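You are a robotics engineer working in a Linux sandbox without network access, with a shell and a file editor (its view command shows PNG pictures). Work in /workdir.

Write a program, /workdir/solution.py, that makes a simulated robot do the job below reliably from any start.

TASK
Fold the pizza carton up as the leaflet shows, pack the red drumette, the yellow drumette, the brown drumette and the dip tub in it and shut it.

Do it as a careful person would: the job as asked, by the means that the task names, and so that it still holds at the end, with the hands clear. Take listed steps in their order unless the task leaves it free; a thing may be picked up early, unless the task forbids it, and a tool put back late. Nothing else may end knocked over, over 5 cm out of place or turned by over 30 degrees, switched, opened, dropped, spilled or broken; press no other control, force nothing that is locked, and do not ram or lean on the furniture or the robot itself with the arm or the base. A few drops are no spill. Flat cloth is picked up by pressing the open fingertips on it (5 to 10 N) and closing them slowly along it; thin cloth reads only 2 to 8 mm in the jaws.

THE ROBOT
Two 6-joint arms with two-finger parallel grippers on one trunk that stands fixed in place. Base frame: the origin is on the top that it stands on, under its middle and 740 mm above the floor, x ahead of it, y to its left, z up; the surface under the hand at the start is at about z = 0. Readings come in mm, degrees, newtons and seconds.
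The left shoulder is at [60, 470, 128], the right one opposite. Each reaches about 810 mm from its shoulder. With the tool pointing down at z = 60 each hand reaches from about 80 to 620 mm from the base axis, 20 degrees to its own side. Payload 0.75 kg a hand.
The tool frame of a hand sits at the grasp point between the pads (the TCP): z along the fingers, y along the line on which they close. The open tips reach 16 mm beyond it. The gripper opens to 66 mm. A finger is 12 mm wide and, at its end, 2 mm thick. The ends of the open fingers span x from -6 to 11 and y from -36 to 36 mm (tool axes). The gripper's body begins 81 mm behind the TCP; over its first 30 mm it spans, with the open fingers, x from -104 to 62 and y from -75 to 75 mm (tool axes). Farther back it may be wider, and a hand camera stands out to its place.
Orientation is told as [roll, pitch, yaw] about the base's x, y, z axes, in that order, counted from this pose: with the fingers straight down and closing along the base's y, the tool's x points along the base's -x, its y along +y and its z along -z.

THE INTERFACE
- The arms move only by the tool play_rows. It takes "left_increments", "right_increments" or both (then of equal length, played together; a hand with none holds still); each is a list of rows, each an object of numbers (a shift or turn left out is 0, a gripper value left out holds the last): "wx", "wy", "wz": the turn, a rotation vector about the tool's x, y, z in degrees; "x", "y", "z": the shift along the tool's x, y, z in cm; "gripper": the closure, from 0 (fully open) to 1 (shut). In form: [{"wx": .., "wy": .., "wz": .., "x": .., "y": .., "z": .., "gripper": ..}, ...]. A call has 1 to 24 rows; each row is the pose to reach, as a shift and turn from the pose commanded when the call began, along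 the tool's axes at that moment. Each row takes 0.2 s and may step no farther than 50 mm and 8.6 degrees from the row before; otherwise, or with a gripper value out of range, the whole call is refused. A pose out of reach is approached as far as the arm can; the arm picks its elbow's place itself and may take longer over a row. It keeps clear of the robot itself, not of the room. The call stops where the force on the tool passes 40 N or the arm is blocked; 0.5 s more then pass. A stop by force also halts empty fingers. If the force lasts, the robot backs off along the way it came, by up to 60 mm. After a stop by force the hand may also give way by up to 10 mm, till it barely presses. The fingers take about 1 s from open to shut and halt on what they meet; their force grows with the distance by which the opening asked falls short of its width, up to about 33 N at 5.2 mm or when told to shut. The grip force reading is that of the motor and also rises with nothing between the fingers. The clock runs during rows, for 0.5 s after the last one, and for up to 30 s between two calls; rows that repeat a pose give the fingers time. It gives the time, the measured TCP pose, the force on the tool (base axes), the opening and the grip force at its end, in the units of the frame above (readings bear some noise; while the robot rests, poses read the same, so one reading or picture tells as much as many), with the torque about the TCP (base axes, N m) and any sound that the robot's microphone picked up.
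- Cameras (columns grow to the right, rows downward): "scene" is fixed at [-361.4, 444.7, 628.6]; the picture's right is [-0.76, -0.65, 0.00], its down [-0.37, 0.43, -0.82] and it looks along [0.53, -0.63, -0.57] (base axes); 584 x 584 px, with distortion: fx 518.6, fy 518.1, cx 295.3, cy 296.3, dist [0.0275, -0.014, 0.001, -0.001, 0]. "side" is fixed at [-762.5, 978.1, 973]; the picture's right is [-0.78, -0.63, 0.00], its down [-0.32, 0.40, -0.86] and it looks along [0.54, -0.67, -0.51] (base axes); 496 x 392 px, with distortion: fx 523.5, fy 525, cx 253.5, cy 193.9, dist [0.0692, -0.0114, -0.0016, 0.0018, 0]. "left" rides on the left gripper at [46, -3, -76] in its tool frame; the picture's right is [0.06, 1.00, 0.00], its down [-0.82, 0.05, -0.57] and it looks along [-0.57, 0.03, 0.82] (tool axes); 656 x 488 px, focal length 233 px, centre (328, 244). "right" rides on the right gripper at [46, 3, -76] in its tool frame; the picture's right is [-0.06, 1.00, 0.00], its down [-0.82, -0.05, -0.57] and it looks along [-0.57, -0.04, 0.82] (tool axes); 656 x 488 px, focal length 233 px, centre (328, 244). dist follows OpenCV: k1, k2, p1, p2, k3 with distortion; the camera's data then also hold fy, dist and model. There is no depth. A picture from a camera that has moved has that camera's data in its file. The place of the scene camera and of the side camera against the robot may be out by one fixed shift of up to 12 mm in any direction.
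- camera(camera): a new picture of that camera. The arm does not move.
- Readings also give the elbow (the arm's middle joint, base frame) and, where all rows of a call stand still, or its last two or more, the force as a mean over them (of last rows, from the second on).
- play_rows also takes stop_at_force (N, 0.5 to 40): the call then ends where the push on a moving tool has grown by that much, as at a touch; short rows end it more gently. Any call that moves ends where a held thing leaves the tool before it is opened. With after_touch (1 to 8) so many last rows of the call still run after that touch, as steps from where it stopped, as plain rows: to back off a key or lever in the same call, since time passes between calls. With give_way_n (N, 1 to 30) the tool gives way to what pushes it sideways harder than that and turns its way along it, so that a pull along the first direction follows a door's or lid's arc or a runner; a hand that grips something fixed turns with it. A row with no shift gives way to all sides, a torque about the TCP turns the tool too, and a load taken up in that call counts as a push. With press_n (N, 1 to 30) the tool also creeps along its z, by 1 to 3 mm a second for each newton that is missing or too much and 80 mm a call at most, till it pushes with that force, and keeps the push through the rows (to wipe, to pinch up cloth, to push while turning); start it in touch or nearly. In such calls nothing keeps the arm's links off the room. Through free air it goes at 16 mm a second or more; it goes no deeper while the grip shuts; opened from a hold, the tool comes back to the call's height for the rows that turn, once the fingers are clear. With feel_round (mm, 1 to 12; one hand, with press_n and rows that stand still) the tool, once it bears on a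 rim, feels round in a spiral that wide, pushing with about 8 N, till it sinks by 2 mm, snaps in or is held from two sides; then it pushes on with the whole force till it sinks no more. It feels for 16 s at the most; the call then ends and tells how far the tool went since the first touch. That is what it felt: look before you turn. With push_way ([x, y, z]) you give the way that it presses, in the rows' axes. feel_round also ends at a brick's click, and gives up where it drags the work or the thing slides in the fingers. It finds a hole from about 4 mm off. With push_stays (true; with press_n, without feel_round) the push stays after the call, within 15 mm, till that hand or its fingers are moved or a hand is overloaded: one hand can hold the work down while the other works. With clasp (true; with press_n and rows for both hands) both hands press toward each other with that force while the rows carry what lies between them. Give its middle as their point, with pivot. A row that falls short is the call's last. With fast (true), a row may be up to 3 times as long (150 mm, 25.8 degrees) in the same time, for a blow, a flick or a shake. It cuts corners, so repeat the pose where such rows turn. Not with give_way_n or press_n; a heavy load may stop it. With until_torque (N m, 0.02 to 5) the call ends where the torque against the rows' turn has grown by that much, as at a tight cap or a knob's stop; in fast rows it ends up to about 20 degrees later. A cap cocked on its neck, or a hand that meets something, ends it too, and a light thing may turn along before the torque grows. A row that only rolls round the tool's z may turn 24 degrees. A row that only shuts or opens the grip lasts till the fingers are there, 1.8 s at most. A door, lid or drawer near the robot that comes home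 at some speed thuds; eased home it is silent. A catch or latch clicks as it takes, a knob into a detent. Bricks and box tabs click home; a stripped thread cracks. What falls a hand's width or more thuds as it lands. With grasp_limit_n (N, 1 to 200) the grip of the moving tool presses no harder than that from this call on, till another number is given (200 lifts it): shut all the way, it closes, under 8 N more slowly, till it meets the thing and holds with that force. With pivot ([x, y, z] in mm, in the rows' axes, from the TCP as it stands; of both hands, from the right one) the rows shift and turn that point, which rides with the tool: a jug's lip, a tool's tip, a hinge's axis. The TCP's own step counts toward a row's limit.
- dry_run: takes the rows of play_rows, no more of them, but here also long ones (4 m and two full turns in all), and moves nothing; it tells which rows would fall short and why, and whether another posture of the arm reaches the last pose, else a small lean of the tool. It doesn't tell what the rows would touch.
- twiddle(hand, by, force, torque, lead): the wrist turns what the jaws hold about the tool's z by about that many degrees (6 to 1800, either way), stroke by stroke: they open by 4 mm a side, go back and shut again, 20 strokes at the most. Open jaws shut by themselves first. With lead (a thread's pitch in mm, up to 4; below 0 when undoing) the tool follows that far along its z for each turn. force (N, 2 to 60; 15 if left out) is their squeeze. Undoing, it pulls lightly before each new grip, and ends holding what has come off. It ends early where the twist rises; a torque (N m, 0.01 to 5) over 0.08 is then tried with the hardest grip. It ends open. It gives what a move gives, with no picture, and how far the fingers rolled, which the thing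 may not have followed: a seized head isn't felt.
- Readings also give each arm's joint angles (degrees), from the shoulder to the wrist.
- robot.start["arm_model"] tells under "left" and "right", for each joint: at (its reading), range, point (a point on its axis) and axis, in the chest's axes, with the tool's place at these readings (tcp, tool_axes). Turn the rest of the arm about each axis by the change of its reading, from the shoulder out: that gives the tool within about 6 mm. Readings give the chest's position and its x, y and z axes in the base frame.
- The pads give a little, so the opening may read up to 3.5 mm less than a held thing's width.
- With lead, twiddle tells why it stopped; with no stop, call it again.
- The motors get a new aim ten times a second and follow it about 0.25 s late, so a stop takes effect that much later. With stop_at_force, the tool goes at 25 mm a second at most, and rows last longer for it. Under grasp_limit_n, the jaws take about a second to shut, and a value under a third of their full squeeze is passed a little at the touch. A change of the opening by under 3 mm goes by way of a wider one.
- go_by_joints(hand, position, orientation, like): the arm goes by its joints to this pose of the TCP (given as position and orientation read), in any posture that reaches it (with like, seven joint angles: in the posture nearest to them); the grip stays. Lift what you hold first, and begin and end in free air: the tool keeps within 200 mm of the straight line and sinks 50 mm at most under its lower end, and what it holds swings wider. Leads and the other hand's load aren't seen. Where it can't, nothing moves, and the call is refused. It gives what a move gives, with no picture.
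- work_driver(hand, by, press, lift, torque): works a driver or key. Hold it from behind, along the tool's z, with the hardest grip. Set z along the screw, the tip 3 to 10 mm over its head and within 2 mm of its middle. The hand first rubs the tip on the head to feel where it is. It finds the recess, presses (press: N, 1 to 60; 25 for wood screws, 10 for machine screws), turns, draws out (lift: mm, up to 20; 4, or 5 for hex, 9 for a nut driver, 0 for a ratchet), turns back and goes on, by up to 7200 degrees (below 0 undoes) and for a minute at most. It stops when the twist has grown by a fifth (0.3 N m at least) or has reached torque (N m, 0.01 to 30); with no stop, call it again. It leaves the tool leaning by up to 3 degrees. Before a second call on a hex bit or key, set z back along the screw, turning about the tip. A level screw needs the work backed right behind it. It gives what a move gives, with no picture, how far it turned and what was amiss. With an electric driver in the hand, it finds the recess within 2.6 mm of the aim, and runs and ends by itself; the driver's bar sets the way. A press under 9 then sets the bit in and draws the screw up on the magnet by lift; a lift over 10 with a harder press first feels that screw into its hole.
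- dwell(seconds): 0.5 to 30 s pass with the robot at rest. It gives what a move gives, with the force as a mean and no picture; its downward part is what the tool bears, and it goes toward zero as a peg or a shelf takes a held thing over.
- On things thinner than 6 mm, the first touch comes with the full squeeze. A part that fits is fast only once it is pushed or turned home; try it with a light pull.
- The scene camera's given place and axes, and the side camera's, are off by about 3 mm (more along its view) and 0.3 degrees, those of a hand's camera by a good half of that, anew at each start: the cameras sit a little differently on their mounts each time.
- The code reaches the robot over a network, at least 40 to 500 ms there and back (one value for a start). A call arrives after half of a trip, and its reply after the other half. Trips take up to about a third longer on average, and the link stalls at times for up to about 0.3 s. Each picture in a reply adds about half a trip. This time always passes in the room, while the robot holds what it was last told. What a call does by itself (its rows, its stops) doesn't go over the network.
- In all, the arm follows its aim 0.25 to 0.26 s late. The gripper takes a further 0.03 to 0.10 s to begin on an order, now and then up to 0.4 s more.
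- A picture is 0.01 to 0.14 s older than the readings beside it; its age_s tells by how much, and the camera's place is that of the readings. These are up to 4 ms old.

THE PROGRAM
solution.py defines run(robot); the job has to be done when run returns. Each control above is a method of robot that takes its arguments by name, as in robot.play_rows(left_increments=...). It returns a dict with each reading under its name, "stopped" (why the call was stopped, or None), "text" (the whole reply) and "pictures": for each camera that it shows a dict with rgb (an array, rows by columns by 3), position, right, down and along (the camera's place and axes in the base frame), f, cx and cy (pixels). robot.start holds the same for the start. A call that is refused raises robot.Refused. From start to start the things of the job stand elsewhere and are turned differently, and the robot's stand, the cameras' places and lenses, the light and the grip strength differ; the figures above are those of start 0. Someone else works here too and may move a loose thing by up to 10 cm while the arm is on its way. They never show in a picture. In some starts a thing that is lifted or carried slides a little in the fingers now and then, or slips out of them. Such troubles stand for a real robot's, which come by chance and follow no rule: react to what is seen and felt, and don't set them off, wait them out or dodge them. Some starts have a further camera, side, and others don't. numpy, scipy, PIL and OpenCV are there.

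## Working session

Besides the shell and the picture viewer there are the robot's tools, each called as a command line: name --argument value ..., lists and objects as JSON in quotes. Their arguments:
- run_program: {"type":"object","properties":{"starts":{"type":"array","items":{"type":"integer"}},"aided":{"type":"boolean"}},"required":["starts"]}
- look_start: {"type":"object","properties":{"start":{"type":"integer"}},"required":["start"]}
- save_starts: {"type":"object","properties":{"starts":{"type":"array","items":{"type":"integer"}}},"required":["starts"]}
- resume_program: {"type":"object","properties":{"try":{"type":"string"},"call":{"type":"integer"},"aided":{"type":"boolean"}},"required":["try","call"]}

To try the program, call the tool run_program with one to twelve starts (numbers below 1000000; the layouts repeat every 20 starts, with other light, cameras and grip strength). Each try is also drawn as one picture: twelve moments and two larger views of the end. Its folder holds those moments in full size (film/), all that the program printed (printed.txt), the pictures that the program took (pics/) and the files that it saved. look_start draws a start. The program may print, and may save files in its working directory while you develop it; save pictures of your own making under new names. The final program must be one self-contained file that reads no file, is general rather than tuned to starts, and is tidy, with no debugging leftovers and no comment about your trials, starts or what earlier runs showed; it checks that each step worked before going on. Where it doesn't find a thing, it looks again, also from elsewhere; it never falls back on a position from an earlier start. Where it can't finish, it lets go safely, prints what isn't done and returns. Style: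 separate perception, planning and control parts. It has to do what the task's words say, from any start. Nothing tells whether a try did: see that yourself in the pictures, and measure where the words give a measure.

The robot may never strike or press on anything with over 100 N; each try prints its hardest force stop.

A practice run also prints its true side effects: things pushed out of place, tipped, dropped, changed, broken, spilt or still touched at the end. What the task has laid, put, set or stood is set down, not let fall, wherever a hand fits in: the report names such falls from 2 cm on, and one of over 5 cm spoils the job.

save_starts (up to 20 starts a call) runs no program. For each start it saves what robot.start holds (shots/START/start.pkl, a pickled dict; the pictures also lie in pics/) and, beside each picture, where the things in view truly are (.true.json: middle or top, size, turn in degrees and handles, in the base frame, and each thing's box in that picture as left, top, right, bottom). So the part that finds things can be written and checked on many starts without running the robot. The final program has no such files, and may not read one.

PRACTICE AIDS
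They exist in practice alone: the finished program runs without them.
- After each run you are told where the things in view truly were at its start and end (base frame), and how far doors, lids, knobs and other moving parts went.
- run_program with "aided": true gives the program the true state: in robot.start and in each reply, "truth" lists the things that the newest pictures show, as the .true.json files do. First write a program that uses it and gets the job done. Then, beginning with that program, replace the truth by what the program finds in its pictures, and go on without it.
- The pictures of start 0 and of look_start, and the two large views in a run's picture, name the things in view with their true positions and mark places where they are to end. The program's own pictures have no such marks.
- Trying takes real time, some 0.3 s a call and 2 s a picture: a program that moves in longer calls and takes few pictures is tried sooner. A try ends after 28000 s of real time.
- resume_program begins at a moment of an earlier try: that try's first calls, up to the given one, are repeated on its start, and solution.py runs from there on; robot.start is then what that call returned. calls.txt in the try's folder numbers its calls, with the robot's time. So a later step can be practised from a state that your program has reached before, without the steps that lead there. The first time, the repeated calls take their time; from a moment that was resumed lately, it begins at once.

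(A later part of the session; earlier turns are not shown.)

```bash
cd /workdir && ls && wc -c p/*.py && cat mk2.sh && cat exp/full.py
```

```text
__pycache__
calib.py
coll.py
dv.py
exp
fitev.py
last.sh
mk.sh
mk2.sh
mont.py
off.py
ov.py
p
p_old1
p_old2
pics
prof.py
rec.py
resid.py
runs
shots
show.py
sim.py
solution.py
src
st.py
start0
t1.py
t7.py
t8.py
t9.py
tmp
track.py
  2677 p/a_geo.py
  9437 p/b_model.py
  4167 p/c_state.py
  3477 p/c_t_view.py
 13996 p/c_u_carton.py
  8171 p/c_v_things.py
  7337 p/d_room.py
  7582 p/dev.py
 12509 p/e_plan.py
 20897 p/f_moves.py
  6181 p/l_eyes.py
  8405 p/m_arms.py
 21978 p/n_skills.py
  9414 p/o_job.py
136228 total
#!/bin/bash
# mk2.sh exp.py [statefile]
cd /workdir
{ cat p/[a-z]_*.py p/dev.py
if [ -n "$2" ]; then echo "STATE='$(cat $2)'"; else echo "STATE=None"; fi; cat $1; } > solution.py; python3 -m py_compile solution.py
def run(robot):
    w=make_job(robot,STATE)
    def body():
        if not STATE:
            w.survey(); log(*[w.eyes.tell(n) for n in w.eyes.things]); w.dump(); w.make_room()
        w.work(); w.withdraw()
    guarded(w,body)
```

```bash
cd /workdir && cat p/a_geo.py p/b_model.py p/c_state.py
```

```text
"""Folds the pizza carton, packs the three drumettes and the dip tub in it and shuts it.

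Parts: geometry, models (arm and carton), perception, planning, control, skills, the job.
Lengths are in mm, angles in degrees, forces in N; poses are 4x4 matrices.
"""
import functools
import itertools
import math
import re
from typing import Callable, NamedTuple

import cv2
import numpy as np
from numpy.lib.stride_tricks import sliding_window_view
from scipy import ndimage, sparse
from scipy.sparse import csgraph
from scipy.spatial import cKDTree
from scipy.spatial.distance import cdist
from scipy.spatial.transform import Rotation

# ======================================================================================
# Geometry
# ======================================================================================

inv = np.linalg.inv
norm = np.linalg.norm
X, Y, Z = np.eye(3)


def sin(deg):
    return np.sin(np.radians(deg))


def cos(deg):
    return np.cos(np.radians(deg))


def atan2(y, x):
    return np.degrees(np.arctan2(y, x))


def wrap(deg):
    return (deg + 180.0) % 360.0 - 180.0


def turn(axis, deg):
    """Rotation matrix about an axis; an array of angles gives an array of matrices."""
    k = np.asarray(axis, float) / norm(axis)
    cross = np.array([[0, -k[2], k[1]], [k[2], 0, -k[0]], [-k[1], k[0], 0]])
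    deg = np.asarray(deg, float)[..., None, None]
    return np.eye(3) + sin(deg) * cross + (1 - cos(deg)) * cross @ cross


def rotvec(rot):
    return Rotation.from_matrix(rot).as_rotvec(degrees=True)


def from_rotvec(vec):
    return Rotation.from_rotvec(vec, degrees=True).as_matrix()


def pose(point=(0, 0, 0), rot=np.eye(3)):
    point = np.asarray(point, float)
    out = np.zeros(np.broadcast_shapes(point.shape[:-1], rot.shape[:-2]) + (4, 4))
    out[..., :3, :3], out[..., :3, 3], out[..., 3, 3] = rot, point, 1
    return out


def flat_pose(place):
    """Pose of a thing on the table from its (x, y, yaw)."""
    place = np.asarray(place, float)
    return pose(place * [1, 1, 0], turn(Z, place[..., 2]))


def place_of(frame):
    return np.array([*frame[:2, 3], atan2(frame[1, 0], frame[0, 0])])


def apply(frame, points):
    points = np.asarray(points, float)
    if points.ndim == 1:
        return frame[..., :3, :3] @ points + frame[..., :3, 3]
    return points @ np.swapaxes(frame[..., :3, :3], -1, -2) + frame[..., None, :3, 3]


def shifted(frame, shift):
    return pose(shift) @ frame


def blend(a, b, share):
    rot = a[:3, :3] @ from_rotvec(rotvec(a[:3, :3].T @ b[:3, :3]) * share)
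    return pose(a[:3, 3] + (b[:3, 3] - a[:3, 3]) * share, rot)


class Trouble(Exception):
    """A step did not work out."""


# ======================================================================================
# Models: the arms
# ======================================================================================

HANDS = ("left", "right")
OTHER = {"left": "right", "right": "left"}
MIRROR = {"left": -1.0, "right": 1.0}
SHOULDER = {"left": np.array([60, 470, 127.9]), "right": np.array([60, -470, 127.9])}
UPPER_ARM, FOREARM, HAND_LENGTH, ELBOW_KINK = 305.9, 300.0, 199.7, 11.31
JOINT_RANGE = np.array([[-175, 175], [-104, 70], [19, 178], [-175, 175], [8, 126], [-175, 175.0]])
WRIST_TO_TOOL = turn(Y, 90)
TOOL_DOWN = np.diag([-1.0, 1.0, -1.0])
FULL_OPENING = 66.0
FINGERTIP = np.array([3.0, 0.0, 15.5])

# Balls (x, y, z, radius in the tool frame) that cover the gripper, the open fingers first.
FINGER_BALLS = 4
GRIPPER_BALLS = np.array([
    [3, -34, 8, 8], [3, 34, 8, 8], [0, -40, -32, 22], [0, 40, -32, 22],
    [-20, -64, -86, 14], [-20, 64, -86, 14], [16, -64, -86, 14], [16, 64, -86, 14],
    [0, -36, -75, 28], [0, 36, -75, 28], [52, 0, -82, 14], [-82, 0, -120, 34], [-8, 0, -120, 40],
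    [0, 0, -160, 38], [0, 0, -200, 38]], float)


def arm_chain(hand, q):
    """Tool pose, and a point on and the direction of each joint's axis."""
    side, shoulder = MIRROR[hand], SHOULDER[hand]
    waist = turn(Z, side * q[0])
    elbow = shoulder + waist @ turn(Y, q[1] + ELBOW_KINK) @ (UPPER_ARM * Z)
    fore = waist @ turn(Y, q[1] + q[2] - 90)
    wrist = elbow + fore @ (FOREARM * X)
    rolled = fore @ turn(X, side * q[3])
    pitched = rolled @ turn(Y, q[4])
    end = pitched @ turn(X, side * q[5])
    tool = pose(wrist + end @ (HAND_LENGTH * X), end @ WRIST_TO_TOOL)
    points = np.array([shoulder, shoulder, elbow, wrist, wrist, wrist])
    axes = np.array([side * Z, waist[:, 1], waist[:, 1], side * fore[:, 0], rolled[:, 1], side * pitched[:, 0]])
    return tool, points, axes


def tool_pose(hand, q):
    return arm_chain(hand, q)[0]


def joints_for(hand, tool):
    """Joint angles (elbow up) for any array of tool poses; NaN where out of reach."""
    side = MIRROR[hand]
    end = tool[..., :3, :3] @ WRIST_TO_TOOL.T
    wrist = tool[..., :3, 3] - end[..., 0] * HAND_LENGTH - SHOULDER[hand]
    waist = atan2(wrist[..., 1], wrist[..., 0])
    out, height, span = np.hypot(wrist[..., 0], wrist[..., 1]), wrist[..., 2], norm(wrist, axis=-1)
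    bend = (UPPER_ARM ** 2 + span ** 2 - FOREARM ** 2) / (2 * UPPER_ARM * span)
    upper = atan2(out, height) - np.degrees(np.arccos(np.where(np.abs(bend) <= 1, bend, np.nan)))
    slope = atan2(UPPER_ARM * cos(upper) - height, out - UPPER_ARM * sin(upper))
    m = np.swapaxes(turn(Z, waist) @ turn(Y, slope), -1, -2) @ end
    return np.stack([side * waist, upper - ELBOW_KINK, slope + 90 - upper + ELBOW_KINK,
                     side * atan2(m[..., 1, 0], -m[..., 2, 0]), np.degrees(np.arccos(np.clip(m[..., 0, 0], -1, 1))),
                     side * atan2(m[..., 0, 1], m[..., 0, 2])], -1)


def joint_margin(q):
    """Degrees left to the nearest joint limit."""
    return np.nan_to_num(np.minimum(q - JOINT_RANGE[:, 0], JOINT_RANGE[:, 1] - q).min(-1), nan=-99.0)


def arm_balls(hand, tool, q):
    """Middles and radii of balls that cover the gripper, the forearm and the elbow."""
    heading, upper = MIRROR[hand] * q[..., 0], q[..., 1] + ELBOW_KINK
    elbow = SHOULDER[hand] + UPPER_ARM * np.stack([cos(heading) * sin(upper), sin(heading) * sin(upper), cos(upper)], -1)
    gripper = apply(tool, GRIPPER_BALLS[:, :3])
    wrist = gripper[..., -1:, :]
    forearm = wrist + (elbow[..., None, :] - wrist) * np.array([0.2, 0.4, 0.6, 0.8, 1.0])[:, None]
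    return np.concatenate([gripper, forearm], -2), np.r_[GRIPPER_BALLS[:, 3], np.full(5, 36.0)]


def joint_lag(hand, q, way):
    """How far the soft joints rest behind their aim: sag, and friction against their last way."""
    tool, points, axes = arm_chain(hand, q)
    masses = ((points[2], 0.5, 2), (points[3], 0.5, 3), ((points[3] + tool[:3, 3]) / 2, 1.0, 6))
    load = np.array([sum(mass * np.cross(at - points[j], -Z) @ axes[j] for at, mass, joints in masses if j < joints)
                     for j in range(6)]) / 600
    friction = np.array([0.17, 0.37, 0.18, 0.13, 0.24, 0.23]) + np.array([0, 0.54, 0.34, 0, 0, 0]) * np.abs(load)
    return np.array([0, -1, -0.5, -2.5, -0.7, 0]) * load + way * friction


def joint_spring(hand, q, force, at):
    """How far the joints' aim has to lead for the tool's point `at` to exert a force."""
    tool, points, axes = arm_chain(hand, q)
    torque = (np.cross((apply(tool, at) - points) / 1000, force) * axes).sum(1)
    return np.array([0.44, 0.21, 0.22, 0.55, 0.25, 2.2]) * torque


def pointing(yaw, lean=0.0, towards=0.0):
    """Tool pointing down and turned by yaw, with its body leaning to the heading `towards`."""
    return turn(Z, towards) @ turn(Y, lean) @ turn(Z, yaw - towards) @ TOOL_DOWN


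def with_tip_at(point, rot, sideways=0.0):
    """Tool pose that puts the fingertips' middle (or a point beside it, along y) at a point."""
    return pose(np.asarray(point, float) - rot @ (FINGERTIP + sideways * Y), rot)


# ======================================================================================
# Models: the carton
# ======================================================================================
# Its frame lies on the table under the middle of the bottom, y towards the lid. A panel is
# given by its parent, a point on its crease, the way it points when flat, and its outline.

CARD = 3.0


def _band(half_width, y0, y1):
    return [(-half_width, y0), (half_width, y0), (half_width, y1), (-half_width, y1)]


def _twist(crease):
    """Generator of the turn about a crease."""
    hinge = shifted(flat_pose(crease), CARD / 2 * Z)
    return hinge @ np.array([[0, 0, -1, 0], [0, 0, 0, 0], [1, 0, 0, 0], [0, 0, 0, 0]]) @ inv(hinge)


def _panels():
    tabs = [(middle + x, y) for middle in (-49.5, 49.5) for x, y in ((-18, -186.8), (-17, -189.5), (17, -189.5), (18, -186.8))]
    panels = {
        "bottom": (None, (0, 0), 0, _band(91.5, -86.5, 86.5)),
        "front wall": ("bottom", (0, -86.5), -90, _band(92.5, -134.5, -86.5)),
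        "wall top": ("front wall", (0, -134.5), -90, _band(88, -141.2, -134.5)),
        "inner wall": ("wall top", (0, -141.2), -90, [(88.3, -141.2), (-88.3, -141.2), (-86, -186.8), *tabs, (86, -186.8)]),
        "back wall": ("bottom", (0, 86.5), 90, _band(91.2, 86.5, 134.5)),
        "lid": ("back wall", (0, 134.5), 90, _band(86.5, 134.5, 298.3)),
        "flap": ("lid", (0, 298.3), 90, [(-82, 298.3), (82, 298.3), (70.3, 337.3), (-70.3, 337.3)]),
    }
    for name, sign in (("right", 1), ("left", -1)):
        for part, parent, crease, heading, outline in (
                ("side", "bottom", (91.5, 0), 0, [(91.5, -83.2), (139.5, -83.2), (139.5, 83.2), (91.5, 83.2)]),
                ("front ear", f"{name} side", (116, -83.2), -90,
                 [(94.8, -83.2), (137.7, -83.2), (137.7, -121), (128, -143.2), (94.8, -143.2)]),
                ("back ear", f"{name} side", (116, 83.2), 90,
                 [(94.8, 83.2), (137.7, 83.2), (137.7, 119), (127.5, 139), (94.8, 139)]),
                ("wing", "lid", (86.5, 232), 0, [(86.5, 141), (99, 145.5), (113, 161), (125.6, 185), (125.6, 276.5), (86.5, 292)])):
            panels[f"{name} {part}"] = (parent, (sign * crease[0], crease[1]), heading if heading or sign > 0 else 180,
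                                        [(sign * x, y) for x, y in outline])
    return {name: dict(parent=parent, crease=flat_pose([*crease, heading]), twist=_twist([*crease, heading]),
                       outline=np.array(outline, float)) for name, (parent, crease, heading, outline) in panels.items()}


PANELS = _panels()
SIDES = ("right side", "left side")
FRONT = ("front wall", "wall top", "inner wall")
FRONT_EARS = ("right front ear", "left front ear")
LOCKED = (*SIDES, *FRONT, *FRONT_EARS)  # once the inner wall is rolled over
PANEL_WIDTH = {"left side": 48.0, "right side": 48.0, "left wing": 39.0, "right wing": 39.0, "flap": 39.0}


def panel_frames(angles):
    """For each panel, the pose that takes its points from the flat blank to the folded one."""
    frames = {}
    for name, panel in PANELS.items():
        angle, twist = math.radians(angles.get(name, 0.0)), panel["twist"]
        frames[name] = frames.get(panel["parent"], np.eye(4))
        if angle:
            frames[name] = frames[name] + frames[name] @ (math.sin(angle) * twist + (1 - math.cos(angle)) * twist @ twist)
    return frames


def carton_points(*shapes):
    """Points spread over the carton, in its frame, as it is folded in any of these shapes."""
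    points = []
    for frames in map(panel_frames, shapes):
        for name, panel in PANELS.items():
            corners = np.c_[panel["outline"], np.full(len(panel["outline"]), CARD / 2)]
            rim = np.vstack([np.linspace(a, b, int(np.ceil(norm(a - b) / 24)), endpoint=False)
                             for a, b in zip(corners, np.roll(corners, 1, 0))])
            shares = (1.0, 0.7, 0.35) if name == "lid" else (1.0,)
            points += [apply(frames[name], rim * share + corners.mean(0) * (1 - share)) for share in shares]
    points = np.vstack(points)
    return points[np.unique(np.round(points / 9), axis=0, return_index=True)[1]]


def springs_back_to(folded):
    """The angle that a crease keeps after it was folded this far."""
    return max(0.0, 0.62 * (folded - 12.0))



# ======================================================================================
# Perception: what is known of the arms' errors and of the carton's place
# ======================================================================================


def read_tool(reply, hand):
    rot = Rotation.from_euler("xyz", reply[f"{hand}_orientation"], degrees=True).as_matrix()
    return pose(reply[f"{hand}_position"], rot @ TOOL_DOWN)


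def read_joints(reply, hand):
    q = joints_for(hand, read_tool(reply, hand))
    return q if np.isfinite(q).all() else np.delete(reply[f"{hand}_joint angles"], 2)


def read_camera(picture):
    axes = np.c_[picture["right"], picture["down"], picture["along"]]
    return pose(picture["position"], Rotation.from_matrix(axes).as_matrix())


class Estimate:
    """Kalman filter over each arm's errors (joint offsets, camera shift, base shift), the scene camera's errors,
    the carton's place and its panels' angles."""

    ARM_SPREAD = [0.5, 0.4, 0.4, 2.5, 0.7, 3.0, 1.2, 1.2, 1.5, 2.0, 2.0, 1.0]
    SCENE_SPREAD = [7.0, 7.0, 7.0, 0.35, 0.35, 0.35]
    CREASES = list(PANELS)[1:]
    SCENE, PLACE, ANGLES = slice(24, 30), slice(30, 33), slice(33, None)

    def __init__(self, start):
        self.mount = {hand: inv(read_tool(start, hand)) @ read_camera(start["pictures"][hand]) for hand in HANDS}
        spread = np.array(self.ARM_SPREAD * 2 + self.SCENE_SPREAD + [0.0] * 3 + [0.3] * len(self.CREASES))
        self.x, self.cov = np.zeros(len(spread)), np.diag(spread ** 2)

    @property
    def place(self):
        return self.x[self.PLACE].copy()

    @property
    def carton(self):
        return flat_pose(self.place)

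    def angles(self, x=None):
        return dict(zip(self.CREASES, (self.x if x is None else x)[self.ANGLES]))

    def slot(self, panel):
        return self.ANGLES.start + self.CREASES.index(panel)

    def errors(self, hand, x=None):
        first = 12 * HANDS.index(hand)
        return np.split((self.x if x is None else x)[first:first + 12], [6, 9])

    def tool(self, hand, q, x=None):
        """True pose of the tool at these joint readings."""
        offsets, _, base = self.errors(hand, x)
        return shifted(tool_pose(hand, q + offsets), base)

    def joints(self, hand, tool):
        """Joint readings at which the tool truly has this pose."""
        offsets, _, base = self.errors(hand)
        return joints_for(hand, shifted(tool, -base)) - offsets

    def camera(self, name, given, x=None):
        """True pose of a camera whose pose reads as given."""
        if name in HANDS:
            q = joints_for(name, given @ inv(self.mount[name]))
            return self.tool(name, q, x) @ shifted(self.mount[name], self.errors(name, x)[1])
        shift, turned = np.split((self.x if x is None else x)[self.SCENE] * (name == "scene"), 2)
        return shifted(given, shift) @ pose(rot=from_rotvec(turned))

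    def doubt(self, part, spread):
        """Makes a part of the state less certain."""
        slots = np.atleast_1d(np.arange(len(self.x))[part])
        self.cov[slots, slots] += np.square(spread)

    def reset(self, panel, angle, spread):
        slot = self.slot(panel)
        self.cov[slot] = self.cov[:, slot] = 0
        self.x[slot], self.cov[slot, slot] = angle, spread ** 2

    def spread(self, panel):
        return math.sqrt(max(self.cov[self.slot(panel), self.slot(panel)], 0))

    def update(self, slopes, miss, noise):
        spread = slopes @ self.cov @ slopes.T + noise
        gain = self.cov @ slopes.T @ inv(spread)
        self.x = self.x + gain @ miss
        self.cov = self.cov - gain @ spread @ gain.T

    def touch(self, hand, q, tip, level):
        """Takes in that a fingertip rests at this height. Tells by how much it was thought to be higher."""
        def height(x):
            return apply(self.tool(hand, q, x), tip)[2]
        slopes = np.array([[(height(self.x + 0.01 * way) - height(self.x)) / 0.01 for way in np.eye(len(self.x))]])
        miss = height(self.x) - level
        self.doubt(12 * HANDS.index(hand) + 11, 1.0)
        self.update(slopes, np.array([-miss]), np.array([[0.04]]))
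        return miss
```

```bash
cd /workdir && cat p/d_room.py
```

```text
# ======================================================================================
# Planning: room for the carton and the arms
# ======================================================================================
# A solid is a function of x, y and z that gives the distance from it.


def upright(outside, top):
    def gap(x, y, z):
        out, above = outside(x, y), z - top
        return np.hypot(np.maximum(out, 0), np.maximum(above, 0)) + np.minimum(np.maximum(out, above), 0)
    return gap


def post(middle, radius, top):
    return upright(lambda x, y: np.hypot(x - middle[0], y - middle[1]) - radius, top)


def block(place, size):
    def outside(x, y):
        x, y = x - place[0], y - place[1]
        along = np.abs(x * cos(place[2]) + y * sin(place[2])) - size[0] / 2
        across = np.abs(y * cos(place[2]) - x * sin(place[2])) - size[1] / 2
        return np.hypot(np.maximum(along, 0), np.maximum(across, 0)) + np.minimum(np.maximum(along, across), 0)
    return upright(outside, size[2])


def leaflet_solid(leaflet):
    """A block whose face slopes back, along its y, from its foot to its ridge."""
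    box, (_, depth, height) = block(place_of(leaflet), LEAFLET_SIZE), LEAFLET_SIZE
    normal = leaflet[:3, :3] @ [0, -height, depth / 2 + LEAFLET_RIDGE] / np.hypot(depth / 2 + LEAFLET_RIDGE, height)
    foot = apply(leaflet, [0, -depth / 2, 0])
    return lambda x, y, z: np.maximum(box(x, y, z), normal[0] * x + normal[1] * y + normal[2] * z - normal @ foot)


def dish_solid(dish):
    """The dish, as high as the drumettes in it."""
    return block(place_of(dish), (125, 200, 34))


SOLIDS = {"leaflet": leaflet_solid, "dish": dish_solid, TUB: lambda tub: post(tub[:2, 3], 27, 34)}
TRUNK = [post((0, 0), 52, 45), post((0, 0), 36, 100), post((0, 0), 20, 900)]
ARM_FEET = [solid for at in SHOULDER.values()
            for solid in (post(at, 108, 75), post(at, 62, 170), block((-50, at[1], 0), (190, 204, 75)))]
TABLE_EDGE = -45.0
AT_EASE = {"joint": 12.0, "reach": 22.0, "gap": 16.0, "apart": 28.0}


def ball_gap(a, b, in_step=False):
    """Least gap between two rows of sets of balls: between any two sets, or between those that go together."""
    (middles_a, radii_a), (middles_b, radii_b) = a, b
    if in_step:
        return min(ball_gap((one, radii_a), (other, radii_b)) for one, other in zip(middles_a, middles_b))
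    apart = cdist(middles_a.reshape(-1, 3), middles_b.reshape(-1, 3)).reshape(-1, len(radii_a), middles_b.size // 3)
    return ((apart.min(0) - radii_a[:, None]).min(0).reshape(-1, len(radii_b)) - radii_b).min()


class Room:
    """The things on the table that the carton and the arms have to keep clear of, as tables of distances."""

    LOW, CELL, CELLS = np.array([-400, -820, 0]), 5.0, np.array([261, 321, 66])

    def __init__(self):
        self.things, self._joined = {}, {}
        self.set("robot", *TRUNK, *ARM_FEET)
        self.things["robot"][:2] = 99  # flat card slides under the robot's feet

    def set(self, name, *solids):
        """Puts a thing into the room; without solids, takes it out."""
        x, y, z = (low + self.CELL * np.arange(count) for low, count in zip(self.LOW, self.CELLS))
        table = np.full((len(z), len(x), len(y)), 99, np.int8)
        for solid in solids:
            table = np.minimum(table, np.rint(np.clip(solid(x[:, None], y, z[:, None, None]), -99, 99)).astype(np.int8))
        self.things[name], self._joined = table, {}

    def _table(self, but):
        if but not in self._joined:
            self._joined[but] = np.min([table for name, table in self.things.items() if name not in but], 0)
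        return self._joined[but]

    def _cells(self, points):
        x, y, z = np.moveaxis(np.clip(np.rint((points - self.LOW) / self.CELL).astype(int), 0, self.CELLS - 1), -1, 0)
        return z, x, y

    def gap(self, points, but=()):
        return self._table(but)[self._cells(points)].astype(float)

    def carton_gap(self, places, points, but=()):
        return self.gap(apply(flat_pose(places), points), but).min(-1)

    def lattice_gaps(self, lattice, points, but=()):
        """The same for all places of a lattice (x, y, yaw) whose steps are three cells."""
        windows = sliding_window_view(self._table(but), [3 * count - 2 for count in lattice.shape[:2]], (1, 2))[..., ::3, ::3]
        return np.stack([windows[self._cells(apply(corner, points))].min(0) for corner in flat_pose(lattice[0, 0])], -1).ravel()

    def ease(self, hand, tools, but=()):
        """1 where an arm takes a row of poses with room to spare; under 0 where it can't."""
        ease = np.full(len(tools), -1.0)
        wrists = tools[..., :3, 3] - HAND_LENGTH * tools[..., :3, 2]
        spare = UPPER_ARM + FOREARM - 4 - norm(wrists - SHOULDER[hand], axis=-1).max(-1)
        some = np.nonzero(spare > 0)[0]
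        q = joints_for(hand, tools[some])
        free = np.minimum(joint_margin(q).min(-1) / AT_EASE["joint"], np.minimum(spare[some] / AT_EASE["reach"], 1.0))
        able = (free > 0) & (np.abs(np.diff(q, axis=-2)).max((-1, -2), initial=0) < 120)
        some = some[able]
        middles, radii = arm_balls(hand, tools[some], q[able])
        gaps = (self.gap(middles, but) - radii).min((-1, -2), initial=99)
        over_table = middles[..., :2, 0].min((-1, -2), initial=99) - TABLE_EDGE
        ease[some] = np.minimum(free[able], np.minimum(gaps, over_table) / AT_EASE["gap"])
        return ease

    def route(self, hand, start, goal, balls, but=()):
        """Joint angles that lead an arm from start to goal, clear of everything and of these balls."""
        def least_gap(qs):
            middles, radii = arm_balls(hand, np.array([tool_pose(hand, q) for q in qs]), qs)
            free = np.minimum(self.gap(middles, but), middles[..., 2]) - radii
            return min(free.min(), ball_gap((middles, radii), balls))

        def gap(route):
            corners = [start, *route]
            return least_gap(np.vstack([np.linspace(a, b, int(np.abs(b - a)[:3].max() / 2 + np.abs(b - a)[3:].max() / 6) + 2)
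                                        for a, b in zip(corners, corners[1:])]))

        def raised(q, height):
            for back in (0, 40, 90):
                tool = tool_pose(hand, q)
                home = (SHOULDER[hand] - tool[:3, 3]) * [1, 1, 0]
                higher = joints_for(hand, shifted(tool, height * Z + back * home / norm(home)))
                if joint_margin(higher) > 4:
                    return higher
            return q + [0, -height / 8, 0, 0, 0, 0]

        wanted = min(25.0, least_gap(np.array([start, goal])) - 4)
        routes = [[goal]] + [[raised(start, height), raised(goal, height), goal] for height in (50, 110, 190)]
        for height in (60, 150):
            a, b = raised(start, height), raised(goal, height)
            for tucked in ([-10, 75, 60], [-35, 85, 90]):
                a2, b2 = (np.r_[q[0], tucked[:2], 0, tucked[2], q[5]] for q in (a, b))
                routes += [[a, (a2 + b2) / 2, b, goal], [a, a2, b2, b, goal]]
        found = []
        for route in routes:
            found.append(gap(route))
            if found[-1] >= wanted:
                return route
        if max(found) > min(5.0, wanted - 4):
            return routes[int(np.argmax(found))]
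        raise Trouble(f"no free way for the {hand} hand")
```

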